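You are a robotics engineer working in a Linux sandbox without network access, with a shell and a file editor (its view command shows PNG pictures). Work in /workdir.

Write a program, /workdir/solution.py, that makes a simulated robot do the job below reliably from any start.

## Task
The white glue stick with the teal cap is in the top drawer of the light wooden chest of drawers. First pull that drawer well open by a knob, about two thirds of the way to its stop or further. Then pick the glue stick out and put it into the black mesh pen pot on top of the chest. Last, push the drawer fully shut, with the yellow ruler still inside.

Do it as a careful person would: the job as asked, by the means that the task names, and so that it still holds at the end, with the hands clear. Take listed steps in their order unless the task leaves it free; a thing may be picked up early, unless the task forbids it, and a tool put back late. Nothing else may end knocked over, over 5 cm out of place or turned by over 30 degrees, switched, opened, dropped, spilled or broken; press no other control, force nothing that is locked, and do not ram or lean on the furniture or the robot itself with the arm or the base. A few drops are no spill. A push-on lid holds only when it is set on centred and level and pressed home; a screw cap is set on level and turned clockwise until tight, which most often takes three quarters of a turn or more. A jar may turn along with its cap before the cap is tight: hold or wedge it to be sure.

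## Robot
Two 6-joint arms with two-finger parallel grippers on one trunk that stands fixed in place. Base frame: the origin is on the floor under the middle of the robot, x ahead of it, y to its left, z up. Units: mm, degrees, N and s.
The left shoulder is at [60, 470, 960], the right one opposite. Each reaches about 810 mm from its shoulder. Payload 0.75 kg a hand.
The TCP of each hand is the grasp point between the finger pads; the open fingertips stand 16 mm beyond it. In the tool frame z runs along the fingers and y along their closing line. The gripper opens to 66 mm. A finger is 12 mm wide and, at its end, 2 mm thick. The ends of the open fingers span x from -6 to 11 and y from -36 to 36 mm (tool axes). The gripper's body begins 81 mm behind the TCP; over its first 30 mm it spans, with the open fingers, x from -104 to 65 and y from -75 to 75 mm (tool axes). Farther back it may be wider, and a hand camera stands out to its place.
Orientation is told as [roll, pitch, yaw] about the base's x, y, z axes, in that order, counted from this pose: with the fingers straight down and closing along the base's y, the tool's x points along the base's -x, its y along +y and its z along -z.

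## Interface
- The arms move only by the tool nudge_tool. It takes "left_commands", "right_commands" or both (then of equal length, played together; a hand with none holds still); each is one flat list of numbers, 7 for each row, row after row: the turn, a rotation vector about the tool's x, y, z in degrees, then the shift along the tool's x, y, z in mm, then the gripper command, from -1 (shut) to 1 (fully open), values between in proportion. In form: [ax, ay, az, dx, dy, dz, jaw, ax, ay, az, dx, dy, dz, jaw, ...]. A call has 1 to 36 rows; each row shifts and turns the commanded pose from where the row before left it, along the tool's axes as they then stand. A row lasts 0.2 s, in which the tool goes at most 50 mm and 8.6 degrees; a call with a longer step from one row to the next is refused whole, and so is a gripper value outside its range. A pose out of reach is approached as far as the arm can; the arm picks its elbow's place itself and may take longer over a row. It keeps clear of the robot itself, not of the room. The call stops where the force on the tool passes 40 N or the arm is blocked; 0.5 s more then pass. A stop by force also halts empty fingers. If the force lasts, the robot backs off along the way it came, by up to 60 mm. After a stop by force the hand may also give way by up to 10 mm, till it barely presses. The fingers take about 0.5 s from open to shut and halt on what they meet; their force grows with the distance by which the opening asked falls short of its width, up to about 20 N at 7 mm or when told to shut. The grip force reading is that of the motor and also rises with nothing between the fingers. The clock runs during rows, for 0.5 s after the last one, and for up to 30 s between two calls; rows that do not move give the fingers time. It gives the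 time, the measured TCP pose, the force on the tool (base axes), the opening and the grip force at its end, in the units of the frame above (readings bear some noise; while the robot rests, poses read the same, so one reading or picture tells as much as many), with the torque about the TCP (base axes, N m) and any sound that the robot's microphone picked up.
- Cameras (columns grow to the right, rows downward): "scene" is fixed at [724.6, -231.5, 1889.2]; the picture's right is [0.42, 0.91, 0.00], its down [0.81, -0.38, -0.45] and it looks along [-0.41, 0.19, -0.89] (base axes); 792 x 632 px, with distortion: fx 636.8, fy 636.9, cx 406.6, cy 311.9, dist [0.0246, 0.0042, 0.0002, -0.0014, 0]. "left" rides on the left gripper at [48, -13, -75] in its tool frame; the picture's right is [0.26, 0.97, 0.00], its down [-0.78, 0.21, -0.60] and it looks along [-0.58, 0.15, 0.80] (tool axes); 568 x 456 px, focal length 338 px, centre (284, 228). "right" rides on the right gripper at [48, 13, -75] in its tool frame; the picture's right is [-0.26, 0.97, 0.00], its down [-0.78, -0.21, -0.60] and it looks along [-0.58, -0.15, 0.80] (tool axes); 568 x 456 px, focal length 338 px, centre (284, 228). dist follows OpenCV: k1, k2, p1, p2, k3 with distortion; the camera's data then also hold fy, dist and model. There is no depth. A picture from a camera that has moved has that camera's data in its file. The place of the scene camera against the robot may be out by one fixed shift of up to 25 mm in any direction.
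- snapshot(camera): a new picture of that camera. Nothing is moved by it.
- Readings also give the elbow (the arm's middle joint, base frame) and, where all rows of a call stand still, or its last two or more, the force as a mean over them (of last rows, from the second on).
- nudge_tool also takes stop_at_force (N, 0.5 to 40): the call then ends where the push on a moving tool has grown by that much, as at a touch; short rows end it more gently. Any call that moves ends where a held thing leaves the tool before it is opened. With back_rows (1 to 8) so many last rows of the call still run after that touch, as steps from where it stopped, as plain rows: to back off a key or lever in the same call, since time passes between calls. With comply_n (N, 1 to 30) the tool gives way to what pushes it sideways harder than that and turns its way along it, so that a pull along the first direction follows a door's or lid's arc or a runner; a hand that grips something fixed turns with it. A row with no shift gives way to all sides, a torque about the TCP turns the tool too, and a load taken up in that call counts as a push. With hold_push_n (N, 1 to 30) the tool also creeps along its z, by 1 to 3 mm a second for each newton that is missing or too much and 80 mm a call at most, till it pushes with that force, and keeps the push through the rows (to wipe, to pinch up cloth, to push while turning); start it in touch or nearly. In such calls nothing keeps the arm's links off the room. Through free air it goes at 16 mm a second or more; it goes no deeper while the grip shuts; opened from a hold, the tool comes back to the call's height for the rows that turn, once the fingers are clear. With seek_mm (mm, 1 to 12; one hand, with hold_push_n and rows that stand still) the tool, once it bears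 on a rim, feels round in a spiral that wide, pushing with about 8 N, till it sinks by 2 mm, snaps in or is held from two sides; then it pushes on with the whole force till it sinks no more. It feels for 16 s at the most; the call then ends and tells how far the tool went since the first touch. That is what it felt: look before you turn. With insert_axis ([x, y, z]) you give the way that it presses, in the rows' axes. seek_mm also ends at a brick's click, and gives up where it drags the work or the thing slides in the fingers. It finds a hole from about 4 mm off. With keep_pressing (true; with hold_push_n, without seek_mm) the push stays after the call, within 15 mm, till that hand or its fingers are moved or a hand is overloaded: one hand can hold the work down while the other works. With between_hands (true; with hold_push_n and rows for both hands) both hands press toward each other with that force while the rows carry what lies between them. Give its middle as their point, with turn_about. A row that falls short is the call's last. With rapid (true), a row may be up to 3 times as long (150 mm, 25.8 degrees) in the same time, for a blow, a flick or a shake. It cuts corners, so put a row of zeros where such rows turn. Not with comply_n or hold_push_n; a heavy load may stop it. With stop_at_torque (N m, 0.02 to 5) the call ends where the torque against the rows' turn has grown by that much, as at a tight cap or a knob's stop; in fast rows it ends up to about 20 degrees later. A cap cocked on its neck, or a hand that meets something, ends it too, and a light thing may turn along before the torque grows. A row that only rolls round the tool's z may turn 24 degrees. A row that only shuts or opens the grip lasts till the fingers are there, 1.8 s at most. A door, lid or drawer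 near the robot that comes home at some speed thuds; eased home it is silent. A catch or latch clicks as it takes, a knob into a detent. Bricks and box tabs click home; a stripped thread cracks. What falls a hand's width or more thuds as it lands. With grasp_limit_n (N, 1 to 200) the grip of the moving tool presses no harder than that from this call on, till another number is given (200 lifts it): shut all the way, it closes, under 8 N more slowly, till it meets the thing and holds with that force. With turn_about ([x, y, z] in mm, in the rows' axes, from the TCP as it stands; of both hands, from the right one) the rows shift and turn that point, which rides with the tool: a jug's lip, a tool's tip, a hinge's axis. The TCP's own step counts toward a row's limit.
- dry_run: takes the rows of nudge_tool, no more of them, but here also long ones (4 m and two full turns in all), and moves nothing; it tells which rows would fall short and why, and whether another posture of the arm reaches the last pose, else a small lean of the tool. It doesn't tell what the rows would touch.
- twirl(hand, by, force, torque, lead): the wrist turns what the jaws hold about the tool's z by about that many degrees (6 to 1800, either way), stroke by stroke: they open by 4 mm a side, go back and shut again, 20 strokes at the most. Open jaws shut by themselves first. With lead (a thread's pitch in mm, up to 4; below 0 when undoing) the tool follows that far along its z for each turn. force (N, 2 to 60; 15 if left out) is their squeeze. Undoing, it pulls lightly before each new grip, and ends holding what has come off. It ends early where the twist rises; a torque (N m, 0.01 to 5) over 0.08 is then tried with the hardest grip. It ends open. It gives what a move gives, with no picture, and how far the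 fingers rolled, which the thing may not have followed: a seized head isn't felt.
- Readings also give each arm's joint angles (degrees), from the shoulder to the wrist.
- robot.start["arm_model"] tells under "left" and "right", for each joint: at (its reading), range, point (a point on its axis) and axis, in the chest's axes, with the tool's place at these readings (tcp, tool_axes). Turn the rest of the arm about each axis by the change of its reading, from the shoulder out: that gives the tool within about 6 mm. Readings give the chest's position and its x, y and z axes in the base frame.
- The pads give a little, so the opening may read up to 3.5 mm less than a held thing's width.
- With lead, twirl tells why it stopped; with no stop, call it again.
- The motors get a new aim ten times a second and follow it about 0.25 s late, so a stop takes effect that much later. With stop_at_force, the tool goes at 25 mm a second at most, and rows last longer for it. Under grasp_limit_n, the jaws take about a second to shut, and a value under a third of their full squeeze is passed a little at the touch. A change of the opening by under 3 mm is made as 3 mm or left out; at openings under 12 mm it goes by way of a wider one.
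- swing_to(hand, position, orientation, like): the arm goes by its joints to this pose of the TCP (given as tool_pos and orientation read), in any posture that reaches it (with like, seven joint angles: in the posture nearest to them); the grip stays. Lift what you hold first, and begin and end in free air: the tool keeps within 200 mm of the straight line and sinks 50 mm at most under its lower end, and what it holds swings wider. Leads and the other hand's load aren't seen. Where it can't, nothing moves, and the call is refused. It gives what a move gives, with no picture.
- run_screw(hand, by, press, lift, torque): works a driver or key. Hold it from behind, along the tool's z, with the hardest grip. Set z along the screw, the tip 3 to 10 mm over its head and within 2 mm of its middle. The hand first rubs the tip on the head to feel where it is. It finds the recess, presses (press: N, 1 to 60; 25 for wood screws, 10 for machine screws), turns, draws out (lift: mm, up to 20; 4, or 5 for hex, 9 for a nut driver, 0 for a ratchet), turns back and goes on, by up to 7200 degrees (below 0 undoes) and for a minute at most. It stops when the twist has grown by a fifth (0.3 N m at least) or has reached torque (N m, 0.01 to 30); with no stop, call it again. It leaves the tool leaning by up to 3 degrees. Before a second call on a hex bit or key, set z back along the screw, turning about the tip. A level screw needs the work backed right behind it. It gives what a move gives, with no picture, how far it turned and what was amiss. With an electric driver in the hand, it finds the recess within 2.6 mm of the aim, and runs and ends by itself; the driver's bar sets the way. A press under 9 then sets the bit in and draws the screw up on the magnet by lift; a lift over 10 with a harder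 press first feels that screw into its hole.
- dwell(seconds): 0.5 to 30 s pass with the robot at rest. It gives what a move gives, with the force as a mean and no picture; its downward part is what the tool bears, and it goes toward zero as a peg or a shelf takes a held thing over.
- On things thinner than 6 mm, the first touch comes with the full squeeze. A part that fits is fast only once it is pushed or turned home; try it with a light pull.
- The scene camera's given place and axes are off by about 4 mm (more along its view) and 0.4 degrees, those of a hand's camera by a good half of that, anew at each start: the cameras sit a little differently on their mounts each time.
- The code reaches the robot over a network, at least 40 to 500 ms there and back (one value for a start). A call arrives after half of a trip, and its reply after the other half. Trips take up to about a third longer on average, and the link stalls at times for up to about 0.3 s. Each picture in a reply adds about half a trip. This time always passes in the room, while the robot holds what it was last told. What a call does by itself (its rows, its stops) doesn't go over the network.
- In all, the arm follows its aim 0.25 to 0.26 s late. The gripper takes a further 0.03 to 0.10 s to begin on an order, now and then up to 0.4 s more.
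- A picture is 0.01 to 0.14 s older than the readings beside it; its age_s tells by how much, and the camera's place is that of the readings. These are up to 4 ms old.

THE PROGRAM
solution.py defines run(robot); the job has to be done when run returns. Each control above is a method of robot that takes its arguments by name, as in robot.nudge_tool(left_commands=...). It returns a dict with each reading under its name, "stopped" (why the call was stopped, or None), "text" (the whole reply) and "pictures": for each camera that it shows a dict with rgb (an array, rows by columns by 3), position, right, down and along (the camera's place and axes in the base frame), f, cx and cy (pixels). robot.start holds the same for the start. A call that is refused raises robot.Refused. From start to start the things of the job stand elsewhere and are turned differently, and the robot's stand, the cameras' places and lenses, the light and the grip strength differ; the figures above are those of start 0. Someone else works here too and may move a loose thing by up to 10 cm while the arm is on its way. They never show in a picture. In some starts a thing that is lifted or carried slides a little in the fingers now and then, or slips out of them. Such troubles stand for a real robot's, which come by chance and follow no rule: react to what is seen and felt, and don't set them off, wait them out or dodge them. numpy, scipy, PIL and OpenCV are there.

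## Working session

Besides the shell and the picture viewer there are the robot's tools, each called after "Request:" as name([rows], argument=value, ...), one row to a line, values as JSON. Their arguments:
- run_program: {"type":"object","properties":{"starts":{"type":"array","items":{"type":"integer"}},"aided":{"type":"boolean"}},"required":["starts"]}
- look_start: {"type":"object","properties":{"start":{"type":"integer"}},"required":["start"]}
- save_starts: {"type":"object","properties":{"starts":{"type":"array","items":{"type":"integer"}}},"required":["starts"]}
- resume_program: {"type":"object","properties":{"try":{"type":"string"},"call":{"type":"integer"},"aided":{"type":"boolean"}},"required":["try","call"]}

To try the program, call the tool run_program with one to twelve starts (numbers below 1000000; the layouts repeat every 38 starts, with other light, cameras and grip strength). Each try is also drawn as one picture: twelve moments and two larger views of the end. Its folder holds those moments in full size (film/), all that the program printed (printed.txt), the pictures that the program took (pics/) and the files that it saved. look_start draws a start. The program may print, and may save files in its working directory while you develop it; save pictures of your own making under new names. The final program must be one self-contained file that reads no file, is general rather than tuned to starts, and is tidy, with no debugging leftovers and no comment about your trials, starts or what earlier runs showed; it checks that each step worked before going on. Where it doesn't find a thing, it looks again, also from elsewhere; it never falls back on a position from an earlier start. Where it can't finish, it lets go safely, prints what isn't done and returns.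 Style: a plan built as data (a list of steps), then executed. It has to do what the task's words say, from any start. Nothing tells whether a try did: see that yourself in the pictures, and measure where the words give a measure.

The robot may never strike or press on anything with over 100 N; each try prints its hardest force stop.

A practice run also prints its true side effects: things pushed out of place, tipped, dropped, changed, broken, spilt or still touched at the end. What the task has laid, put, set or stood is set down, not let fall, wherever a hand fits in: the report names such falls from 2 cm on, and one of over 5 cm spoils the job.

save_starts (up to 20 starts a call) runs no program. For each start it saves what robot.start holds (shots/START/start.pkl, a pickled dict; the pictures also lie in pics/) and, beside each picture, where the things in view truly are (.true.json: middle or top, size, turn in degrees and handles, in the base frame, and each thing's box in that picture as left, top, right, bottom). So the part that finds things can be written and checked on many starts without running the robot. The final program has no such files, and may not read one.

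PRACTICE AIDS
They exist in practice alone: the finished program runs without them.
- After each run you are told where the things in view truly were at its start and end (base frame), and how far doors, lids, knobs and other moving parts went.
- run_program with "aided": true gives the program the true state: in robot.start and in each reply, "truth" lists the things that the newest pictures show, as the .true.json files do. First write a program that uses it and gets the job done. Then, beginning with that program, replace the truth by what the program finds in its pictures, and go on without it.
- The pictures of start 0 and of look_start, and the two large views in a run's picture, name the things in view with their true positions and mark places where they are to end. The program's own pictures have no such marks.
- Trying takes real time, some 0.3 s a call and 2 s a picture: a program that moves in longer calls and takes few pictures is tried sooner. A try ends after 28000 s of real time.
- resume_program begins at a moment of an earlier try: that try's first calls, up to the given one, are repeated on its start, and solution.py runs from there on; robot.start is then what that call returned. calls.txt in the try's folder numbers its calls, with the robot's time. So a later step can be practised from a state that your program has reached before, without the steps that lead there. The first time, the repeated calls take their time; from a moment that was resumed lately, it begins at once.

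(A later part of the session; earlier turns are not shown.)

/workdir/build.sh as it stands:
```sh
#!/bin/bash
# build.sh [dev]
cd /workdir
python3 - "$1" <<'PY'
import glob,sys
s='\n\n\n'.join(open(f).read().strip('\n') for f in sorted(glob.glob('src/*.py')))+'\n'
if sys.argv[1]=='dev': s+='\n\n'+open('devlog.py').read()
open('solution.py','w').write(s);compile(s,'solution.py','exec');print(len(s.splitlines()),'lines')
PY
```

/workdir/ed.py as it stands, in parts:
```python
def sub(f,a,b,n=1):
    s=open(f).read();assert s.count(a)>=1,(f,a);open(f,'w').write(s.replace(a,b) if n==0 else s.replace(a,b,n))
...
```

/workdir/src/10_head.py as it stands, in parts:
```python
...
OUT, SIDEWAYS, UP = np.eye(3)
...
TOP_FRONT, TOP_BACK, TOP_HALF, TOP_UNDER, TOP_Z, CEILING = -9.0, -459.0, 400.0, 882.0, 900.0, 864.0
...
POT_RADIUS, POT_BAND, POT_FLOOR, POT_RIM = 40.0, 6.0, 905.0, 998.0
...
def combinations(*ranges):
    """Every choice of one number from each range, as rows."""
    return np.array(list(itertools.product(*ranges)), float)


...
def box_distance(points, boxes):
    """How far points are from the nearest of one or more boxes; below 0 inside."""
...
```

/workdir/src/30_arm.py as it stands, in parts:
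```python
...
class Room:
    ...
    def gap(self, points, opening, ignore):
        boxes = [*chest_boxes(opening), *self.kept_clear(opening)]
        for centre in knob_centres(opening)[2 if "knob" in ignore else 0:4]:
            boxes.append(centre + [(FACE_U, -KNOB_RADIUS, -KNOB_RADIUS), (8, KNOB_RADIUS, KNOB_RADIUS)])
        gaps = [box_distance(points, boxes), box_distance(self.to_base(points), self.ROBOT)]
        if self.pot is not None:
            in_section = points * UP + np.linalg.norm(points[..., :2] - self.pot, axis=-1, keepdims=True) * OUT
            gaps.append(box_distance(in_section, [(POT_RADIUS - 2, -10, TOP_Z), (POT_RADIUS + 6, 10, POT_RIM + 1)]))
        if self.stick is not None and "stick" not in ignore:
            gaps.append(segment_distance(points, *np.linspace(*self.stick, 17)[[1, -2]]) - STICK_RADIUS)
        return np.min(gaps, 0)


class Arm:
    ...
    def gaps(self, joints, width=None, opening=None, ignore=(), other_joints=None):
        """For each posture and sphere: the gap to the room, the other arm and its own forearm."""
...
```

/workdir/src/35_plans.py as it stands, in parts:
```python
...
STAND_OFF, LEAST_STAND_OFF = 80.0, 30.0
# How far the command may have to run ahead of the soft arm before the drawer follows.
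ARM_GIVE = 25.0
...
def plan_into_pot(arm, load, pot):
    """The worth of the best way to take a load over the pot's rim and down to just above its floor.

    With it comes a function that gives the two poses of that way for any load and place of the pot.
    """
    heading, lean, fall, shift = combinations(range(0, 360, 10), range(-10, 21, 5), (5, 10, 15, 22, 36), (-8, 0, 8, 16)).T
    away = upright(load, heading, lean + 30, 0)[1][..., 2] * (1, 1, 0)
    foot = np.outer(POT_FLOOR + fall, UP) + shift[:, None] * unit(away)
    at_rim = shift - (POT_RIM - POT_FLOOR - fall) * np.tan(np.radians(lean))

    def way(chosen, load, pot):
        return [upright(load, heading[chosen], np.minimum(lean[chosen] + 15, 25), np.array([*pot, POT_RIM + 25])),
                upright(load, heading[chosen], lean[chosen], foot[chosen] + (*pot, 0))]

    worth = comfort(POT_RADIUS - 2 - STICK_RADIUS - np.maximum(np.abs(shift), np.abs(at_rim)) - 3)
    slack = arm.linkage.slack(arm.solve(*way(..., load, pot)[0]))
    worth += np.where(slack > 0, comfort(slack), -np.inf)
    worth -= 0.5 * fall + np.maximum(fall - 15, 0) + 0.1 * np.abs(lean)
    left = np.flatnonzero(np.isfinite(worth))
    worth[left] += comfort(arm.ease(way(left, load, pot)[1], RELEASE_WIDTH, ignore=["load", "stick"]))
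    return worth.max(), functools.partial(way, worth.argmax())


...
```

```bash
cd /workdir; cat src/20_vision.py; cat tp3.py tp2.py; cat sm.sh seq.sh ed.py
```

```text
# ---------------------------------------------------------------- cameras and pictures

class Camera:
    """A lens at a place; the rows of axes are the picture's right, its down and the line of sight."""

    def __init__(self, lens, place, axes):
        self.lens, self.place, self.axes = lens, place, axes

    @classmethod
    def of(cls, picture):
        left, _, right = np.linalg.svd(np.array([picture["right"], picture["down"], picture["along"]]))
        return cls(picture, np.array(picture["position"], float), left @ right)

    def nudged(self, change):
        """Turned by the first three numbers and shifted by the next three."""
        return Camera(self.lens, self.place + change[3:6], self.axes @ spin(change[:3]).T)

    def inside(self, origin, axes):
        """The same camera told in the frame that has this origin and these axes."""
        return Camera(self.lens, (self.place - origin) @ axes, self.axes @ axes)

    def outside(self, origin, axes):
        """The reverse of inside."""
        return Camera(self.lens, origin + axes @ self.place, self.axes @ axes.T)

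    def depth(self, points):
        return (points - self.place) @ self.axes[2]

    def project(self, points):
        local = (points - self.place) @ self.axes.T
        depth = np.maximum(local[..., 2], 1.0)
        x, y = np.clip(local[..., 0] / depth, -20, 20), np.clip(local[..., 1] / depth, -20, 20)
        lens = self.lens
        if lens.get("dist") is not None:
            k1, k2, p1, p2, k3 = lens["dist"]
            r2 = np.minimum(x * x + y * y, 1.5)
            gain = 1 + r2 * (k1 + r2 * (k2 + r2 * k3))
            x, y = (x * gain + 2 * p1 * x * y + p2 * (r2 + 2 * x * x),
                    y * gain + p1 * (r2 + 2 * y * y) + 2 * p2 * x * y)
        return np.stack([lens["f"] * x + lens["cx"], lens.get("fy", lens["f"]) * y + lens["cy"]], -1)

    def rays(self, pixels):
        """The ways in which pixels look, each 1 mm deep (the slight distortion is left out)."""
        flat = (np.asarray(pixels) - (self.lens["cx"], self.lens["cy"])) / self.lens["f"]
        return flat @ self.axes[:2] + self.axes[2]

    def on_level(self, pixels, height):
        rays = self.rays(pixels)
        return self.place + rays * (height - self.place[2]) / rays[..., 2:]


def sample(image, pixels, mode=cv2.INTER_LINEAR):
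    """The image at an array of pixels; zero outside it."""
    flat = pixels.reshape(-1, pixels.shape[-2], 2).astype(np.float32)
    values = cv2.remap(image, flat[..., 0], flat[..., 1], mode)
    return values.reshape(pixels.shape[:-1] + image.shape[2:])


class Picture:
    """A picture with its gradients of lightness and warmth, and the part that no finger covers."""

    DIRECTIONS = 12

    def __init__(self, rgb, free=None):
        self.colour = cv2.GaussianBlur(np.asarray(rgb, np.float32), (0, 0), 1.0)
        total = self.colour.sum(2) + 40
        self.lightness = np.log(total)
        self.warmth = (self.colour[..., 0] - self.colour[..., 2]) / total
        self.gradients = np.dstack([cv2.Sobel(plane, -1, dx, 1 - dx) / 8
                                    for plane in (self.lightness, 3 * self.warmth) for dx in (1, 0)])
        self.free = np.ones(total.shape, np.float32) if free is None else free

    @staticmethod
    def strength(gradients, normal):
        """How clear an edge across this normal is, from 0 to 1."""
        gx, gy, nx, ny = gradients[..., 0::2], gradients[..., 1::2], normal[..., :1], normal[..., 1:]
        excess = np.linalg.norm(gx * nx + gy * ny, axis=-1) - 2 * np.linalg.norm(gy * nx - gx * ny, axis=-1)
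        excess = np.maximum(excess - 0.006, 0)
        return excess / (excess + 0.03)

    def edge_maps(self):
        angles = np.arange(self.DIRECTIONS) * np.pi / self.DIRECTIONS
        normals = np.column_stack([np.cos(angles), np.sin(angles)]).astype(np.float32)
        return [cv2.GaussianBlur(self.strength(self.gradients, n) * self.free, (0, 0), 1.5) for n in normals]

    def nearest_edges(self, pixels, normals, reach):
        """For each pixel: how far along its normal the best edge lies, and how clear it is."""
        offsets = np.arange(-reach, reach + 0.1, 0.5)
        probes = pixels[:, None] + offsets[:, None] * normals[:, None]
        clear = self.strength(sample(self.gradients, probes), normals[:, None]) * sample(self.free, probes)
        peaks = np.zeros_like(clear)
        peaks[:, 1:-1] = clear[:, 1:-1] * (clear[:, 1:-1] >= clear[:, 2:]) * (clear[:, 1:-1] > clear[:, :-2])
        best = (peaks * np.exp(-0.5 * (offsets / (0.6 * reach)) ** 2)).argmax(1)
        return offsets[best], peaks[np.arange(len(pixels)), best]


class Belief:
    """Some numbers and their covariance."""

    def __init__(self, mean, cov):
        self.mean, self.cov = np.array(mean, float), np.array(cov, float)

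    @classmethod
    def around(cls, mean, spread):
        return cls(np.zeros(len(spread)) + mean, np.diag(np.square(spread)))

    def joined(self, mean, spread):
        """With further numbers that are independent of these."""
        both = Belief.around(np.append(self.mean, mean), np.append(0 * self.mean, spread))
        both.cov[:len(self.mean), :len(self.mean)] = self.cov
        return both

    def first(self, count):
        return Belief(self.mean[:count], self.cov[:count, :count])


class EdgeMatch:
    """Finds the numbers for which an outline lies on the edges in a picture.

    model(numbers) gives a camera and an outline. The result is in belief; score is about the number
    of outline points that lie on a clear edge.
    """

    def __init__(self, picture, model, prior, draws=3000, noise=3.0):
        self.picture, self.model, self.prior, self.noise = picture, model, prior, noise
        self.firmness = np.linalg.inv(prior.cov)
        starts = [prior.mean] + (self.guesses(draws) if draws else [])
        self.score, self.belief = max((self.refined(start) for start in starts), key=lambda found: found[0])

    def surprise(self, numbers):
        change = numbers - self.prior.mean
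        return 0.5 * ((change @ self.firmness) * change).sum(-1)

    def in_view(self, numbers, margin=0, spacing=7):
        """The outline's points that show, thinned out evenly, with their pixels and normals."""
        camera, outline = self.model(numbers)
        pixels = camera.project(outline.points)
        size = np.array(self.picture.free.shape[::-1])
        shown = np.flatnonzero((camera.depth(outline.points) > 20)
                               & ((pixels > -margin) & (pixels < size + margin)).all(1))
        shown = shown[~hidden(outline.points[shown], camera.place, outline.boxes)]
        chosen = shown[np.unique(pixels[shown] // spacing @ (1, 1000), return_index=True)[1]]
        along = unit(camera.project(outline.points[chosen] + 0.05 * outline.tangents[chosen]) - pixels[chosen] + 1e-9)
        return chosen, pixels[chosen], along[:, ::-1] * (-1, 1)

    def slopes(self, numbers, chosen, pixels):
        moved = [self.model(numbers + step) for step in 0.01 * np.eye(len(numbers))]
        return np.stack([camera.project(outline.points[chosen]) - pixels for camera, outline in moved], -1) / 0.01

    def guesses(self, draws, most=10):
        """A random search from coarse to fine; gives a few guesses that differ from one another."""
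        chosen, pixels, normals = self.in_view(self.prior.mean, margin=60, spacing=10)
        if len(chosen) < 8:
            return []
        slopes = self.slopes(self.prior.mean, chosen, pixels)
        direction = np.round(np.arctan2(normals[:, 1], normals[:, 0]) / np.pi * Picture.DIRECTIONS).astype(int)
        random, root = np.random.default_rng(0), np.linalg.cholesky(self.prior.cov)
        edge_maps, changes = self.picture.edge_maps(), np.zeros((draws // 30, len(root)))
        for spread, blur in ((1.0, 12), (0.3, 6), (0.12, 4)):
            changes = np.repeat(changes[:draws // 30], 30, 0)
            changes += spread * random.normal(size=changes.shape) @ root.T
            disc = cv2.getStructuringElement(cv2.MORPH_ELLIPSE, (blur + 1, blur + 1))
            maps = np.stack([np.pad(cv2.GaussianBlur(cv2.dilate(m, disc), (0, 0), blur / 2), 1) for m in edge_maps])
            at = np.round(pixels + 1 + np.einsum("pak,nk->npa", slopes, changes)).astype(int)
            at = np.clip(at, 0, np.array(maps.shape[:0:-1]) - 1)
            scores = maps[direction % Picture.DIRECTIONS, at[..., 1], at[..., 0]].sum(1)
            changes = changes[np.argsort(self.surprise(self.prior.mean + changes) - scores)]
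        across, kept = np.einsum("pak,pa->pk", slopes, normals), []
        for change in changes[:draws // 10]:
            if len(kept) < most and all(np.sqrt(np.mean((across @ (change - other)) ** 2)) > 3 for other in kept):
                kept.append(change)
        return [self.prior.mean + change for change in kept]

    def refined(self, numbers):
        for reach in (9, 6, 4, 3, 3):
            chosen, pixels, normals = self.in_view(numbers)
            if len(chosen) < 8:
                return -np.inf, self.prior
            offsets, clear = self.picture.nearest_edges(pixels, normals, reach)
            across = np.einsum("pak,pa->pk", self.slopes(numbers, chosen, pixels), normals)
            step = np.zeros(len(numbers))
            for _ in range(3):
                weights = clear / (1 + ((offsets - across @ step) * 3 / reach) ** 2) / self.noise ** 2
                firmness = across.T @ (across * weights[:, None]) + self.firmness
                step = np.linalg.solve(firmness, across.T @ (weights * offsets)
                                       - self.firmness @ (numbers - self.prior.mean))
            numbers = numbers + step
        misses = (offsets - across @ step) / 1.5
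        score = (clear * np.exp(-0.5 * misses ** 2) - 0.1 * sample(self.picture.free, pixels)).sum()
        return score - self.surprise(numbers), Belief(numbers, np.linalg.inv(firmness))


class View:
    """A picture with its camera in the chest's frame; sure tells whether the chest confirmed that camera."""

    def __init__(self, camera, picture, sure=True):
        self.camera, self.picture, self.sure = camera, picture, sure


def free_of_fingers(camera, width, load):
    """The part of a hand camera's picture that fingers and load leave free; all is in the tool frame."""
    covered = np.zeros(camera.lens["rgb"].shape[:2], np.uint8)
    finger = np.vstack([finger_section(z, width) for z in (TIP_Z, -32, -48, -58)])
    bodies = [finger, finger * (1, -1, 1)]
    if load is not None:
        bodies.append(stick_contour(camera.place, load))
    for corners in bodies:
        cv2.fillConvexPoly(covered, cv2.convexHull(camera.project(corners).astype(np.int32)), 1)
    return 1 - cv2.dilate(covered, np.ones((13, 13), np.uint8)).astype(np.float32)


# ---------------------------------------------------------------- finding things

def yellowness(picture):
    """How much yellower each pixel is than the grey things in the picture."""
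    red, green, blue = np.moveaxis(picture.colour + 15, -1, 0)
    yellow = np.log(red * green / blue ** 2)
    return yellow - np.float32(np.percentile(yellow, 30))


def chest_guesses(camera, picture):
    """Rough places (x, y, heading) where the chest would cover the wood in a picture from the base frame."""
    height, width = picture.free.shape
    pixels = np.mgrid[5:width:14, 5:height:14].T
    yellow, free = sample(cv2.blur(yellowness(picture), (7, 7)), pixels).ravel(), sample(picture.free, pixels).ravel()
    ends = camera.place + 4000 * camera.rays(pixels.reshape(-1, 2))
    body = np.array([[(TOP_BACK, -TOP_HALF, SEAM_HEIGHTS[-1]), (TOP_FRONT, TOP_HALF, TOP_Z)]])
    random, found = np.random.default_rng(0), []
    for least_yellow, heading in itertools.product((0.13, 0.22, 0.33), (100, 140, 180, 220, 260)):
        worth = (np.clip((yellow - least_yellow) / 0.08 + 0.5, 0, 1) - 0.4) * free

        def cover(place):
            origin, axes = chest_frame(place)
            facing_robot = origin @ axes[:, 0] < 0
            return facing_robot * worth[hidden((ends - origin) @ axes, (camera.place - origin) @ axes, body)].sum()

        places = np.array([(650.0, 0, heading)])
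        for scale in (1, 0.3, 0.15, 0.08, 0.04, 0.02):
            tried = places[random.integers(len(places), size=200)] + scale * random.normal(0, (250, 450, 12), (200, 3))
            places = np.array(sorted([*places, *tried], key=cover, reverse=True)[:6])
        if all(np.abs(places[0] - other).max() > 12 for other in found):
            found.append(places[0])
    return found


def find_pot(view, last_spot):
    """Where the pot stands on the chest's top, or None. Its floor and its rim are dark, the wood round it is light."""
    camera, picture = view.camera, view.picture
    spots = np.mgrid[TOP_BACK + 30:TOP_FRONT - 20:6, 30 - TOP_HALF:TOP_HALF - 30:6, :1].reshape(3, -1).T[:, None]

    def on_ring(image, radius, height):
        points = spots + circle(height * UP, UP, radius, 16)
        return sample(image * picture.free, camera.project(points)) * (camera.depth(points) > 20)

    wood = on_ring(picture.lightness, 0, TOP_Z)[on_ring(1, 0, TOP_Z) > 0.99]
    if not len(wood) or camera.place[2] < POT_RIM:
        return None
    dark = np.clip((np.percentile(wood, 70) - picture.lightness - 0.7) / 0.5, -0.5, 0.5).astype(np.float32)
    likely = (on_ring(dark, 18, POT_FLOOR) + on_ring(dark, 34, POT_FLOOR) - on_ring(dark, POT_RADIUS + 10, TOP_Z)
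              + on_ring(cv2.dilate(dark, np.ones((5, 5))), POT_RADIUS - 2, POT_RIM)).mean(1)

    def match_near(spot, spread):
        return EdgeMatch(picture, lambda centre: (camera, pot_outline(centre)), Belief.around(spot, [spread] * 2), 600, 1.5)

    matches = []
    while len(matches) < 3 and likely.max() > 0.3:
        spot = spots[likely.argmax(), 0]
        matches.append(match_near(spot[:2], 6))
        likely[np.linalg.norm(spots[:, 0] - spot, axis=1) < 20] = 0
    for match in sorted(matches, key=lambda match: -match.score):
        if match.score > max(15, 0.4 * len(match.in_view(match.belief.mean)[0])):
            return match.belief.mean
    # A pot that the hand partly hides is still where it was if the rest of its outline shows there.
    if last_spot is not None:
        match = match_near(last_spot, 1)
        if match.score > 6 and match.score > 0.35 * sample(picture.free, match.in_view(match.belief.mean)[1]).sum():
            return last_spot
    return None


class TealPatch:
    """A patch of the cap's colour in a view, against which places of the stick are tried."""

    def __init__(self, view, cool, box, middle):
        low, size = box[:2], box[2:4]
        self.view, self.middle, self.step = view, middle, max(1.0, size.max() / 25)
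        rim = 4 + 0.6 * size.max()
        self.pixels = np.stack(np.meshgrid(*map(np.arange, low - rim, low + size + rim, [self.step] * 2)), -1).reshape(-1, 2)
        cool, self.free = sample(cool, self.pixels), sample(view.picture.free, self.pixels)
        around, peak = np.clip(np.median(cool), -0.25, 0.1), np.percentile(cool[cool > 0.1], 85)
        self.teal = np.clip(((cool - around) / (peak - around) - 0.15) / 0.3, 0, 1) * self.free

    @classmethod
    def all_in(cls, view):
        red, green, blue = np.moveaxis(np.log(view.picture.colour + 12), -1, 0)
        cool = np.minimum(green, blue) - red - 0.5 * np.abs(green - blue)
        count, labels, boxes, middles = cv2.connectedComponentsWithStats(np.uint8(cool * view.picture.free > 0.2))
        strong = np.bincount(labels[cool * view.picture.free > 0.29], minlength=count)
        return [cls(view, cool, boxes[k], middles[k]) for k in np.argsort(-strong)[:3] if strong[k] >= 12]

    def cover(self, stick):
        """For each pixel, from 0 to 1: whether this stick's cap would cover it."""
        camera, ways = self.view.camera, circle(np.zeros(3), UP, 1, 32)[:, :2].T
        reach = (camera.project(stick_contour(camera.place, stick, CAP_LENGTH)) @ ways).max(0)
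        return np.clip(0.5 - (self.pixels @ ways - reach).max(1) / (2 * self.step), 0, 1)

    def fit(self, stick_at, numbers, spread, boxes=()):
        """The numbers for which stick_at(numbers) covers the patch best, and how well, from 0 to 1."""
        camera, start = self.view.camera, np.array(numbers)
        for _ in range(2):
            cap = stick_at(numbers)[0] + CAP_LENGTH / 2 * unit(np.diff(stick_at(numbers), axis=0)[0])
            points = camera.place + (camera.depth(cap) - STICK_RADIUS) * camera.rays(self.pixels)
            shown = self.free * ~hidden(points, camera.place, boxes)
            numbers = least_squares(lambda x: np.append(shown * (self.cover(stick_at(x)) - self.teal), (x - start) / spread),
                                    numbers, x_scale=spread, xtol=1e-4, max_nfev=25).x
        cover = shown * self.cover(stick_at(numbers))
        return numbers, np.minimum(cover, self.teal).sum() / np.maximum(cover, self.teal * (self.teal > 0.4)).sum()


def stick_guesses(view, opening):
    """Ways in which the stick may stand or lie, in the drawer or on the top, each with how well it fits the view."""
    camera, boxes, guesses = view.camera, chest_boxes(opening), []
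    floors = [(BOX_FLOOR, (BOX_BACK + opening, -BOX_HALF), (FACE_BACK + opening, BOX_HALF)),
              (TOP_Z, (TOP_BACK, -TOP_HALF), (TOP_FRONT, TOP_HALF))]
    for patch, (level, low, high) in itertools.product(TealPatch.all_in(view), floors):
        def spot_at(height):
            spot = camera.on_level(patch.middle, level + height)
            return [spot[:2]] if camera.depth(spot) > 20 and (low < spot[:2]).all() and (spot[:2] < high).all() else []

        for spot in spot_at(STICK_LENGTH - CAP_LENGTH / 2) or spot_at(STICK_LENGTH):
            spot, quality = patch.fit(lambda x: standing_stick(x, level), spot, [40, 40], boxes)
            guesses.append((quality, standing_stick(spot, level)))
        for spot in spot_at(STICK_RADIUS):
            numbers, quality = max((patch.fit(lambda x: lying_stick(x, level), [*spot, heading], [40, 40, 90], boxes)
                                    for heading in (0, 60, 120)), key=lambda fit: fit[1])
            ways_round = [lying_stick(numbers + (0, 0, turn), level) for turn in (0, 180)]
            guesses.append((quality, sharpened(view, ways_round, (3, 3, 2), 2, 8, boxes)[1]))
    return guesses


def sharpened(view, sticks, shift, axis, swivel, boxes=()):
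    """The best fit to a view's edges among sticks that may be off by a shift and a swivel about a coordinate axis.

    Gives its score and the stick. Unlike the cap's colour, the edges also tell how far away it is.
    """
    def moved(stick, numbers):
        cap = np.linspace(*stick, 6)[1]
        return (stick - cap) @ about(axis, numbers[3]).T + cap + numbers[:3]

    def fit(stick):
        match = EdgeMatch(view.picture, lambda x: (view.camera, stick_outline(view.camera.place, moved(stick, x), boxes)),
                          Belief.around(0, [*shift, swivel]), 900, noise=1.5)
        return match.score, moved(stick, match.belief.mean)

    return max(map(fit, sticks), key=lambda found: found[0])


def bare(view, spots, boxes, radius=30):
    """For each spot on a floor: whether the view shows it, evenly coloured like most of that floor."""
    camera, picture = view.camera, view.picture
    points = spots[:, None] + np.vstack([circle(np.zeros(3), UP, share * radius, 16) for share in (0.3, 0.65, 1)])
    pixels = camera.project(points)
    shown = (sample(picture.free, pixels).min(1) > 0.99) & ~hidden(spots, camera.place, boxes)
    if not shown.any():
        return shown
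    yellow = sample(yellowness(picture), pixels)
    return shown & (np.abs(yellow - np.median(yellow[shown])).max(1) < 0.4)
from tp2 import *
def show(g,room,P):
    if not g: return 'NONE'
    a=g.arm;p=g.pose(room.stick);l=g.load;w,way=plan_into_pot(a,l,room.pot);e,r=way(l,room.pot);foot=r[0]+r[1]@l[1];d=r[1]@unit(l[1]-l[0])
    o=f"{a.side[0]} {g.worth:.0f} w{g.width:.0f} d{g.depth} a{g.angle} s{g.stand_off:.0f} cl {a.clearance(a.solve(*p),g.width,ignore=['stick']):.0f} | rel {w:.0f} fall {foot[2]-905:.0f} lean {np.degrees(np.arccos(-d[2]*.99999)):.0f} cl {a.clearance(a.solve(*r),RELEASE_WIDTH,ignore=['stick']):.0f} el {a.solve(*e)[2]:.0f} {a.solve(*r)[2]:.0f}"
    if w<POOR:
        rw,st=P.by_relay(a,l);o+=f' RELAY {rw:.0f} {None if st is None else st.round().tolist()}'
    return o
def spots(t): return combinations(np.arange(t + FACE_BACK - 70, 40, -35), range(-270, 271, 45))
def one(i):
    room,arms=world(i);wide=W.get(i,343);out=f'{i}'
    for t in sorted({min(275,wide),wide}):
        room.opening=t;room.stick=standing_stick(np.add(S[i],(t,0)),BOX_FLOOR);t0=time.time();P=Planner(arms,room.pot,spots(t))
        g,w=P.choose(room.stick)
        out+=f' [{t}] {w:.0f}: {show(g,room,P)} {time.time()-t0:.0f}s'
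        if w>POOR: break
    print(out,flush=True)
if __name__=='__main__':
    import multiprocessing as mp
    with mp.Pool(2) as Q: Q.map(one,list(map(int,sys.argv[1:])),1)
from dv import *
S={0:(-225,-80),1:(-330,-234),2:(-252,-69),3:(-92,10),4:(-164,-171),5:(-170,-257),6:(-131,-262),7:(-128,-207),8:(-126,-220),9:(-138,-146),10:(-146,-128),11:(-166,-118),12:(-130,-331),13:(-98,-161),14:(-266,-280),15:(-276,-327),16:(-224,-232),17:(-105,-258),18:(-100,-272),19:(-83,-319),20:(-205,-297),21:(-122,-278),22:(-199,-91),23:(-136,-58),24:(-229,-106),25:(-228,-237),26:(-222,-226),27:(-244,-174),28:(-290,-167),29:(-220,-177),30:(-119,-174),31:(-220,-297),32:(-165,-175),33:(-162,-218),34:(-109,-261),35:(-266,-196),36:(-69,-157),37:(-172,-285)}
W={1:227,2:227,21:227,8:327,9:327,16:327,22:327,34:327,36:327}
def world(i):
    s,th=load(i);room,arms=setup(s,th)
    for a in arms: a.joints=a.HOME.copy()
    room.pot=room.from_base(np.array(th['pen pot']['centre']))[:2]
    return room,arms
def show(g,room):
    if not g: return 'NONE'
    a=g.arm;p=g.pose(room.stick);w,r=plan_release(a,g.load(room.stick),room.pot);l=g.load(room.stick);foot=r[0]+r[1]@l[1];d=r[1]@unit(l[1]-l[0])
    return f"{a.side[0]} {g.worth:.0f} d{g.depth} tilt {np.degrees(np.arccos(-g.axes[2,2])):.0f}{'+' if g.axes[2,0]>0 else '-'} cl {a.clearance(a.solve(*p),PICK_WIDTH,ignore=['stick']):.0f} | rel {w:.0f} fall {foot[2]-905:.0f} lean {np.degrees(np.arccos(-d[2])):.0f} cl {a.clearance(a.solve(*r),RELEASE_WIDTH,ignore=['stick']):.0f} el {a.solve(*above_rim(r))[2]:.0f}"
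if __name__=='__main__':
  for i in map(int,sys.argv[1:]):
    room,arms=world(i);out=f'{i}'
    for t in sorted({min(260,W.get(i,343)),min(325,W.get(i,343)-15*(i not in(1,2,21)))}):
        room.opening=t;room.stick=standing_stick(np.add(S[i],(t,0)),BOX_FLOOR);t0=time.time()
        g=plan_grasp(arms,room.stick,room.pot,t);out+=f'  [{t}] {show(g,room)} {time.time()-t0:.0f}s'
        if g and g.worth>-22: break
    print(out,flush=True)
#!/bin/bash
# summary of traces
for r in "$@"; do echo "== $r"; grep -E "^(< (choose|plan_stroke|free_spots_)|> (take|set_down|set_aside|recover|give)|PRINT|   STOPPED|   SOUND|     load|     pot)" runs/$r/trace.txt | sed -E 's/stopped in row [0-9]+ //; s/\(the readings.*//; s/\(array//; s/np\.(float|int)64//g' | cut -c1-${W:-170}; done
#!/bin/bash
for a in "$@"; do for r in runs/$a; do echo -n "${r#runs/}: "; grep -E "^> (take|put|set_down|set_aside|recover|stroke|view_of)|^     pot False|PRINT|out of reach|thud|SABOT" $r/trace.txt | sed -E 's/^> ([a-z_]+).*/\1/; s/^ +pot False.*/NOPOT/; s/PRINT (.*)/[\1]/; s/.*out of reach, app.*/SHORT/; s/.*thud.*/THUD/' | tr '\n' ' ' | cut -c1-${W:-400} | tr -d '\n'; echo; done; done
def sub(f,a,b,n=1):
    s=open(f).read();assert s.count(a)>=1,(f,a);open(f,'w').write(s.replace(a,b) if n==0 else s.replace(a,b,n))
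def between(f,a,b,new):
    s=open(f).read();i=s.index(a);j=s.index(b,i) if b else len(s);open(f,'w').write(s[:i]+new+s[j:])
H,V,A,J,R=['/workdir/src/'+x for x in('10_head.py','20_vision.py','30_arm.py','40_job.py','90_run.py')]
```

```bash
cd /workdir; diff src_ctx6/10_head.py src/10_head.py; grep -n -A6 "if self.pot is not None" src_ctx6/30_arm.py; cat dv.py; mkdir -p src_ctx7; cp src/* src_ctx7/
```

```text
23c23
< TOP_FRONT, TOP_BACK, TOP_HALF, TOP_UNDER, TOP_Z = -9.0, -459.0, 400.0, 882.0, 900.0
---
> TOP_FRONT, TOP_BACK, TOP_HALF, TOP_UNDER, TOP_Z, CEILING = -9.0, -459.0, 400.0, 882.0, 900.0, 864.0
173a174
>         [(TOP_BACK, -FACE_HALF, CEILING), (FACE_BACK, FACE_HALF, TOP_Z)],
195a197
>         fixed += [across(FACE_BACK, BOX_HALF, z) for z in (TOP_UNDER, CEILING)]
199c201,202
<         moving += [across(u, inner, z) for u, z in ((FACE_BACK, BOX_RIM), (front, BOX_RIM), (front, BOX_FLOOR), (back, BOX_FLOOR))]
---
>         moving += [across(FACE_BACK, inner, BOX_RIM)]
>         moving += [across(u, inner, z) for u in (front, back) for z in (BOX_RIM, BOX_FLOOR)]
206a210
>             moving += [line((u, side * inner, BOX_FLOOR), (u, side * inner, BOX_RIM)) for u in (front, back)]
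280c284,285
<               (combinations((-98, -70), (-15, 15), (-103, -125)), 20),
---
>               (combinations((-98,), (-18, 18), (-113,)), 21),
>               (combinations((-72,), (-18, 18), (-124,)), 21),
282c287,288
<               (combinations((-45, 0), (-15, 15), (-115,)), 30),
---
>               (combinations((-20, 20), (-25, 25), (-115,)), 30),
>               (combinations((-45,), (-15, 15), (-135,)), 30),
106:        if self.pot is not None:
107-            from_wall = np.hypot(points[..., 0] - self.pot[0], points[..., 1] - self.pot[1]) - POT_RADIUS + 1
108-            gaps.append(np.hypot(from_wall, np.maximum(points[..., 2] - POT_RIM, 0)) - 1)
109-        if self.stick is not None and "stick" not in ignore:
110-            gaps.append(segment_distance(points, *np.linspace(*self.stick, 17)[[1, -2]]) - STICK_RADIUS)
111-        return np.min(gaps, 0)
112-
import sys,time,glob,pickle
from lib import *
from mont import mont
exec(''.join(open(f).read()+'\n\n' for f in sorted(glob.glob('/workdir/src/[1-8]*.py'))))
np.set_printoptions(suppress=True,linewidth=220,precision=1)
class Fake:
    def __init__(s,start): s.start=start
def setup(start,th):
    o,u,v=frame(th);room=Room();room.origin=o;room.axes=np.column_stack([u,v,[0,0,1]])
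    arms=[Arm(Fake(start),s,room) for s in('left','right')];arms[0].other=arms[1];arms[1].other=arms[0]
    return room,arms
def logs(run):
    L=pickle.load(open(f'/workdir/runs/{run}/log.pkl','rb'))
    files={s:sorted(glob.glob(f'/workdir/runs/{run}/pics/*_{s}.png')) for s in('left','right','scene')}
    files['scene']=files['scene'][1:]
    for e in L:
        if e['side'] in files:
            f=files[e['side']].pop(0)[:-4];e['file']=f;e.setdefault('n',-1);e['run']=run
            if run[:3]=='007':
                j=json.load(open(f+'.json'));e['raw']=dict(e['raw'],**{k:np.array(j[k]) for k in ('position','right','down','along')})
            e['raw']['rgb']=cv2.imread(f+'.png')[...,::-1].copy()
    return L
def rebuild(e):
    room=Room();room.__dict__.update({k:v for k,v in e['room'].items() if not isinstance(v,dict)})
    a=Arm.__new__(Arm);a.side=e['side'];a.room=room;a.linkage=Linkage(a.side);a.belief=Belief(*e['belief']);a.width=e['width'];a.load=e['load'];a.joints=e['joints'];a.joints_at_look=e['at_look']
    a.told_mount=Camera(e['raw'],*e['told']);a.mount_change=e['mount'];a.mount_score=1000
    return a
def truth(e,name):
    for t in e['truth']:
        if t['name']==name: return t
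def gam(rgb,g=.7): return (255*(rgb/255)**g).astype(np.uint8)
```

```bash
cd /workdir; export OMP_NUM_THREADS=1; time python3 tp3.py 0 4 8 9 10 12 15 19 22 24
```

```text
4 [275] -29: l -9 w52 d13 a-40 s80 cl 21 | rel -20 fall 22 lean 5 cl 10 el 62 42 4s
8 [275] -31: l -10 w52 d13 a-45 s80 cl 15 | rel -22 fall 22 lean 5 cl 8 el 58 35 5s
9 [275] -36: l -11 w52 d13 a-60 s80 cl 35 | rel -24 fall 22 lean 0 cl 7 el 56 36 4s
10 [275] -31: l -10 w52 d13 a-50 s80 cl 37 | rel -21 fall 22 lean 0 cl 9 el 55 35 3s
0 [275] -37: l -17 w52 d13 a-55 s80 cl 8 | rel -20 fall 22 lean 5 cl 10 el 99 95 12s [343] -30: l -14 w52 d13 a-45 s80 cl 38 | rel -16 fall 15 lean 10 cl 7 el 80 79 6s
15 [275] -inf: NONE 3s [343] -89: l -36 w52 d50 a25 s80 cl 1 | rel -inf fall 5 lean 10 cl 7 el 11 11 RELAY -54 [[57.0, -180.0, 827.0], [57.0, -180.0, 730.0]] 11s
12 [275] -53: l -28 w52 d13 a35 s80 cl 3 | rel -24 fall 22 lean 10 cl 7 el 58 37 10s [343] -53: l -28 w52 d13 a35 s80 cl 3 | rel -24 fall 22 lean 10 cl 7 el 58 37 15s
22 [275] -30: l -10 w52 d13 a-50 s80 cl 32 | rel -21 fall 22 lean 0 cl 9 el 54 36 4s
24 [275] -34: l -10 w52 d13 a-55 s80 cl 39 | rel -24 fall 22 lean 0 cl 7 el 52 33 3s
19 [275] -59: l -46 w34 d13 a35 s80 cl 1 | rel -13 fall 15 lean 0 cl 7 el 54 32 9s [343] -59: l -46 w34 d13 a35 s80 cl 1 | rel -13 fall 15 lean 0 cl 7 el 54 32 12s
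real	0m53.632s
user	1m40.657s
sys	0m0.175s
```

```bash
cd /workdir; export OMP_NUM_THREADS=1; python3 - <<'E'
from ed import *
sub(A,'''            in_section = points * UP + np.linalg.norm(points[..., :2] - self.pot, axis=-1, keepdims=True) * OUT
            gaps.append(box_distance(in_section, [(POT_RADIUS - 2, -10, TOP_Z), (POT_RADIUS + 6, 10, POT_RIM + 1)]))
''','''            from_wall = np.hypot(points[..., 0] - self.pot[0], points[..., 1] - self.pot[1]) - POT_RADIUS - 2
            gaps.append(np.hypot(from_wall, np.maximum(points[..., 2] - POT_RIM + 4, 0)) - 4)
''')
E
time python3 tp3.py 0 4 8 9 10 12 15 19 22 24 29 34; grep -h "^< choose" runs/029_*/trace.txt | cut -c1-200
```

```text
0 [275] -32: l -17 w52 d13 a-55 s80 cl 8 | rel -15 fall 15 lean 10 cl 7 el 92 90 3s
4 [275] -24: l -13 w52 d13 a-45 s80 cl 23 | rel -11 fall 15 lean 0 cl 8 el 59 38 3s
9 [275] -32: l -11 w52 d13 a-60 s80 cl 35 | rel -21 fall 22 lean 0 cl 9 el 56 36 4s
8 [275] -29: l -10 w52 d13 a-45 s80 cl 15 | rel -19 fall 22 lean 5 cl 11 el 58 35 4s
10 [275] -28: l -10 w52 d13 a-50 s80 cl 37 | rel -18 fall 22 lean 0 cl 11 el 55 35 3s
15 [275] -inf: NONE 3s [343] -84: l -36 w52 d50 a25 s80 cl 1 | rel -inf fall 5 lean 10 cl 9 el 11 11 RELAY -49 [[57.0, -180.0, 827.0], [57.0, -180.0, 730.0]] 10s
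12 [275] -50: l -28 w52 d13 a35 s80 cl 3 | rel -21 fall 22 lean 10 cl 9 el 58 37 9s [343] -50: l -28 w52 d13 a35 s80 cl 3 | rel -21 fall 22 lean 10 cl 9 el 58 37 14s
22 [275] -26: l -10 w52 d13 a-50 s80 cl 32 | rel -16 fall 15 lean 0 cl 6 el 54 30 4s
24 [275] -30: l -10 w52 d13 a-55 s80 cl 39 | rel -20 fall 22 lean 0 cl 10 el 54 35 3s
29 [275] -26: l -10 w52 d13 a-50 s80 cl 38 | rel -16 fall 15 lean 0 cl 6 el 55 30 3s
34 [275] -27: l -10 w52 d13 a-40 s80 cl 15 | rel -17 fall 15 lean 5 cl 6 el 56 30 4s
19 [275] -57: l -46 w34 d13 a35 s80 cl 1 | rel -11 fall 15 lean 0 cl 9 el 54 32 8s [343] -57: l -46 w34 d13 a35 s80 cl 1 | rel -11 fall 15 lean 0 cl 9 el 54 32 13s
< choose_grasp ['Grasp(left w52.0 d13 a-50 z[-3.8  6.6 -6.4] -10)', -28.3] cpu 3.2
< choose_grasp ['Grasp(left w52.0 d13 a-50 z[-6.6  3.8 -6.4] -10)', -30.3] cpu 2.9
< choose_grasp ['Grasp(left w41.0 d13 a25 z[-4.2 -0.4 -9.1] -22)', -43.2] cpu 5.2
< choose_grasp ['Grasp(left w52.0 d13 a-20 z[-0.   3.4 -9.4] -9)', -35.2] cpu 2.5
< choose_grasp ['Grasp(left w52.0 d13 a-15 z[-0.   2.6 -9.7] -8)', -35.9] cpu 2.2
< choose_grasp ['Grasp(left w52.0 d13 a-45 z[ 1.2  7.  -7.1] -9)', -25.1] cpu 1.7
< choose_grasp ['Grasp(left w52.0 d18 a-5 z[ -0.1   0.9 -10. ] -3)', -15.4] cpu 3.7
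< choose_grasp ['Grasp(left w52.0 d13 a-45 z[ 6.4 -3.  -7.1] -11)', -31.4] cpu 3.5
< choose_grasp ['Grasp(left w52.0 d13 a-45 z[-6.1  3.5 -7.1] -9)', -25.3] cpu 2.6
< choose_grasp ['Grasp(left w52.0 d13 a-25 z[-4.  -1.4 -9.1] -9)', -18.4] cpu 3.1
real	0m45.042s
user	1m28.306s
sys	0m0.169s
```

```bash
cd /workdir; export OMP_NUM_THREADS=1; python3 - <<'E'
from ed import *
P='/workdir/src/35_plans.py'
sub(P,'''    heading, lean, fall, shift = combinations(range(0, 360, 10), range(-10, 21, 5), (5, 10, 15, 22, 36), (-8, 0, 8, 16)).T
''','''    heading, lean, fall, shift = combinations(range(0, 360, 10), range(-10, 21, 5), FALLS, (-8, 0, 8, 16)).T
''')
sub(P,'worth -= 0.5 * fall + np.maximum(fall - 15, 0) + 0.1 * np.abs(lean)','worth -= 0.5 * fall + 15 * (fall > 20) + 0.1 * np.abs(lean)')
sub(P,'''# How far the command may have''','''# How far above the pot's floor the stick may be let go: the pot is nearly as deep as the stick is long.
FALLS = (5, 10, 14, 17, 25, 36)
# How far the command may have''')
E
time python3 tp3.py 0 1 2 3 4 8 9 10 12 15 19 22 24 29 34 36 23
```

```text
0 [275] -30: l -17 w52 d13 a-55 s80 cl 8 | rel -13 fall 17 lean 10 cl 8 el 44 57 4s
1 [227] -75: l -40 w52 d13 a-90 s30 cl 2 | rel -35 fall 36 lean 10 cl 10 el 71 69 9s
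2 [227] -48: r -14 w52 d18 a-60 s80 cl 12 | rel -34 fall 36 lean 10 cl 11 el 54 40 11s
4 [275] -23: l -9 w52 d13 a-40 s80 cl 21 | rel -14 fall 17 lean 5 cl 8 el 62 43 4s
8 [275] -26: l -10 w52 d13 a-45 s80 cl 15 | rel -17 fall 17 lean 5 cl 6 el 58 37 5s
9 [275] -31: l -11 w52 d13 a-60 s80 cl 35 | rel -19 fall 17 lean 5 cl 6 el 51 31 4s
3 [275] -58: r -18 w52 d13 a10 s80 cl 6 | rel -inf fall 5 lean 10 cl 30 el 11 11 RELAY -41 [[164.0, -180.0, 827.0], [164.0, -180.0, 730.0]] 6s [343] -45: r -5 w52 d18 a-5 s80 cl 12 | rel -inf fall 5 lean 10 cl 37 el 11 11 RELAY -39 [[197.0, -180.0, 827.0], [197.0, -180.0, 730.0]] 12s
10 [275] -26: l -10 w52 d13 a-50 s80 cl 37 | rel -16 fall 17 lean 0 cl 6 el 52 33 3s
15 [275] -inf: NONE 3s [343] -85: l -36 w52 d50 a25 s80 cl 1 | rel -inf fall 5 lean 10 cl 9 el 11 11 RELAY -49 [[57.0, -180.0, 827.0], [57.0, -180.0, 730.0]] 10s
12 [275] -53: l -28 w52 d13 a35 s80 cl 3 | rel -24 fall 17 lean 10 cl 6 el 61 36 9s [343] -53: l -28 w52 d13 a35 s80 cl 3 | rel -24 fall 17 lean 10 cl 6 el 61 36 14s
22 [275] -26: l -10 w52 d13 a-50 s80 cl 32 | rel -16 fall 17 lean 0 cl 6 el 54 37 4s
24 [275] -30: l -11 w52 d13 a-60 s80 cl 32 | rel -19 fall 17 lean 5 cl 6 el 50 30 3s
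29 [275] -26: l -10 w52 d13 a-50 s80 cl 38 | rel -16 fall 17 lean 0 cl 6 el 52 33 3s
19 [275] -56: l -46 w34 d13 a35 s80 cl 1 | rel -9 fall 14 lean 0 cl 9 el 54 33 8s [343] -56: l -46 w34 d13 a35 s80 cl 1 | rel -9 fall 14 lean 0 cl 9 el 54 33 12s
34 [275] -28: l -12 w52 d13 a-45 s80 cl 31 | rel -16 fall 17 lean 0 cl 8 el 52 30 4s
23 [275] -inf: NONE 6s [343] -52: r -10 w52 d18 a-15 s80 cl 7 | rel -inf fall 5 lean 10 cl 10 el 11 11 RELAY -42 [[197.0, -180.0, 827.0], [197.0, -180.0, 730.0]] 9s
36 [275] -66: r -30 w52 d18 a10 s80 cl 2 | rel -inf fall 5 lean 10 cl 25 el 11 11 RELAY -36 [[129.0, -180.0, 827.0], [129.0, -180.0, 730.0]] 10s [327] -52: r -16 w52 d18 a20 s80 cl 5 | rel -inf fall 5 lean 10 cl 36 el 11 11 RELAY -36 [[216.0, -225.0, 827.0], [216.0, -225.0, 730.0]] 17s
real	1m30.492s
user	2m50.214s
sys	0m0.230s
```

```bash
cd /workdir; sed -i 's/^SAB = .*/SAB = [None, False]/' devlog.py; ./build.sh dev; ls runs | tail -30 | tr '\n' ' '; ls runs | grep -E "_(start)?0*2$" | head
```

```text
1785 lines
024_start2 025_start10 025_start15 025_start16 025_start18 025_start20 025_start23 026_start22 026_start24 026_start25 026_start26 026_start27 026_start29 027_start22 028_start0 029_start22 029_start29 029_start31 029_start32 029_start33 029_start34 029_start35 029_start37 030_start10 030_start18 030_start25 030_start29 030_start32 030_start33 031_start0 004_start2
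008_start2
018_start2
024_start2
```

Request:
run_program(starts=[1,2,15,19], aided=true)

```text
start 1: the program ran to its end; ended at 69 s after 25 calls; force stops 0; side effects: none; picture: runs/032_start1/film.png
truly, at the start (base frame, mm): top chest drawer middle [711.0, 146.0, 767.0], slid to 0.0 (shut 0.0, open 343.0); pen pot middle [604.0, 103.0, 949.0], turned -83.0 degrees; desk fan vanes middle [595.0, 340.0, 1165.0], turned to 0.0 degrees (shut 0.0, open 180.0); desk fan speed dial middle [575.0, 320.0, 947.0], turned to 0.0 degrees (shut 0.0, open 120.0); desk fan middle [624.0, 370.0, 1099.0], turned -45.0 degrees
truly, at the end (base frame, mm): top chest drawer middle [562.0, -4.0, 767.0], slid to 211.9 (shut 0.0, open 343.0); glue stick middle [509.0, 274.0, 779.0], turned 177.0 degrees; pen pot middle [604.0, 103.0, 949.0], turned -83.0 degrees
truly, parts that move: top chest drawer slides from 0 (shut) to 343 (open) mm: 0 at the start, 0 to 216.3 on the way, 211.9 at the end; desk fan vanes turns from 0 (shut) to 180 (open) degrees: 0 at the start, 0 to 0 on the way, 0 at the end; desk fan speed dial turns from 0 (shut) to 120 (open) degrees: 0 at the start, 0 to 0 on the way, 0 at the end; dial turns from 0 (shut) to 355 (open) degrees: 0 at the start, 0 to 0 on the way, 0 at the end; second chest drawer slides from 0 (shut) to 343 (open) mm: 0 at the start, 0 to 0 on the way, 0 at the end
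pull the drawer well open: there is no free way for the arm
pull the drawer well open: there is no free way for the arm
pull the drawer well open: there is no free way for the arm
pull the drawer well open: there is no free way for the arm
pull the drawer well open: there is no free way for the arm
pull the drawer well open: there is no free way for the arm
pull the drawer well open: there is no free way for the arm
pull the drawer well open: there is no free way for the arm
let go: there is no free way for the arm
Not done: pull the drawer well open; find the glue stick; pick the glue stick out; put the glue stick into the pen pot; push the drawer fully shut; take the hands clear

start 2: the program ran to its end; ended at 248 s after 83 calls; force stops 2, the hardest at 40 N; side effects: none; picture: runs/032_start2/film.png
truly, at the start (base frame, mm): top chest drawer middle [711.0, 75.0, 767.0], slid to 0.0 (shut 0.0, open 343.0); pen pot middle [471.0, 174.0, 949.0], turned -30.0 degrees; desk fan vanes middle [595.0, 270.0, 1165.0], turned to 0.0 degrees (shut 0.0, open 180.0); desk fan speed dial middle [575.0, 249.0, 947.0], turned to 0.0 degrees (shut 0.0, open 120.0); desk fan middle [624.0, 299.0, 1099.0], turned -45.0 degrees
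truly, at the end (base frame, mm): top chest drawer middle [711.0, 75.0, 767.0], slid to -0.0 (shut 0.0, open 343.0); glue stick middle [473.0, 177.0, 952.0], turned 91.0 degrees; pen pot middle [471.0, 174.0, 949.0], turned -30.0 degrees; desk fan plug middle [528.0, 670.0, 1000.0], turned -45.0 degrees; desk fan vanes middle [595.0, 270.0, 1165.0], turned to 0.0 degrees (shut 0.0, open 180.0); desk fan cord middle [571.0, 521.0, 909.0]; desk fan middle [624.0, 299.0, 1099.0], turned -45.0 degrees; desk fan speed dial middle [575.0, 249.0, 947.0], turned to 0.0 degrees (shut 0.0, open 120.0)
truly, parts that move: top chest drawer slides from 0 (shut) to 343 (open) mm: 0 at the start, 0 to 227.2 on the way, -0 at the end; desk fan vanes turns from 0 (shut) to 180 (open) degrees: 0 at the start, 0 to 0 on the way, 0 at the end; desk fan speed dial turns from 0 (shut) to 120 (open) degrees: 0 at the start, 0 to 0 on the way, 0 at the end; dial turns from 0 (shut) to 355 (open) degrees: 0 at the start, 0 to 0 on the way, 0 at the end; second chest drawer slides from 0 (shut) to 343 (open) mm: 0 at the start, 0 to 0 on the way, 0 at the end
Done.

start 15: the program ran to its end; ended at 343 s after 135 calls; force stops 2, the hardest at 40 N; side effects: none; picture: runs/032_start15/film.png
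truly, at the start (base frame, mm): top chest drawer middle [888.0, 181.0, 767.0], slid to 0.0 (shut 0.0, open 343.0); pen pot middle [725.0, 194.0, 949.0], turned -152.0 degrees
truly, at the end (base frame, mm): top chest drawer middle [888.0, 181.0, 767.0], slid to -0.0 (shut 0.0, open 343.0); glue stick middle [734.0, 197.0, 952.0], turned 22.0 degrees; pen pot middle [725.0, 194.0, 949.0], turned -152.0 degrees
truly, parts that move: top chest drawer slides from 0 (shut) to 343 (open) mm: 0 at the start, 0 to 343 on the way, -0 at the end; desk fan speed dial turns from 0 (shut) to 120 (open) degrees: 0 at the start, 0 to 0 on the way, 0 at the end; dial turns from 0 (shut) to 355 (open) degrees: 0 at the start, 0 to 0 on the way, 0 at the end; second chest drawer slides from 0 (shut) to 343 (open) mm: 0 at the start, 0 to 0 on the way, 0 at the end; desk fan vanes turns from 0 (shut) to 180 (open) degrees: 0 at the start, 0 to 0 on the way, 0 at the end
Done.

start 19: the program ran to its end; ended at 249 s after 103 calls; force stops 1, the hardest at 40 N; side effects: none; picture: runs/032_start19/film.png
truly, at the start (base frame, mm): top chest drawer middle [853.0, 146.0, 767.0], slid to 0.0 (shut 0.0, open 343.0); pen pot middle [653.0, 177.0, 949.0], turned -158.0 degrees
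truly, at the end (base frame, mm): top chest drawer middle [840.0, 133.0, 767.0], slid to 17.7 (shut 0.0, open 343.0); glue stick middle [652.0, 176.0, 952.0], turned -13.0 degrees; pen pot middle [653.0, 177.0, 949.0], turned -158.0 degrees
truly, parts that move: top chest drawer slides from 0 (shut) to 343 (open) mm: 0 at the start, 0 to 279.1 on the way, 17.7 at the end; desk fan speed dial turns from 0 (shut) to 120 (open) degrees: 0 at the start, 0 to 0 on the way, 0 at the end; desk fan vanes turns from 0 (shut) to 180 (open) degrees: 0 at the start, 0 to 0 on the way, 0 at the end; dial turns from 0 (shut) to 355 (open) degrees: 0 at the start, 0 to 0 on the way, 0 at the end; second chest drawer slides from 0 (shut) to 343 (open) mm: 0 at the start, 0 to 0 on the way, 0 at the end
push the drawer fully shut: no knob can be reached
push the drawer fully shut: no knob can be reached
push the drawer fully shut: no knob can be reached
push the drawer fully shut: no knob can be reached
push the drawer fully shut: no knob can be reached
push the drawer fully shut: no knob can be reached
push the drawer fully shut: no knob can be reached
push the drawer fully shut: no knob can be reached
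Not done: push the drawer fully shut; take the hands clear
```

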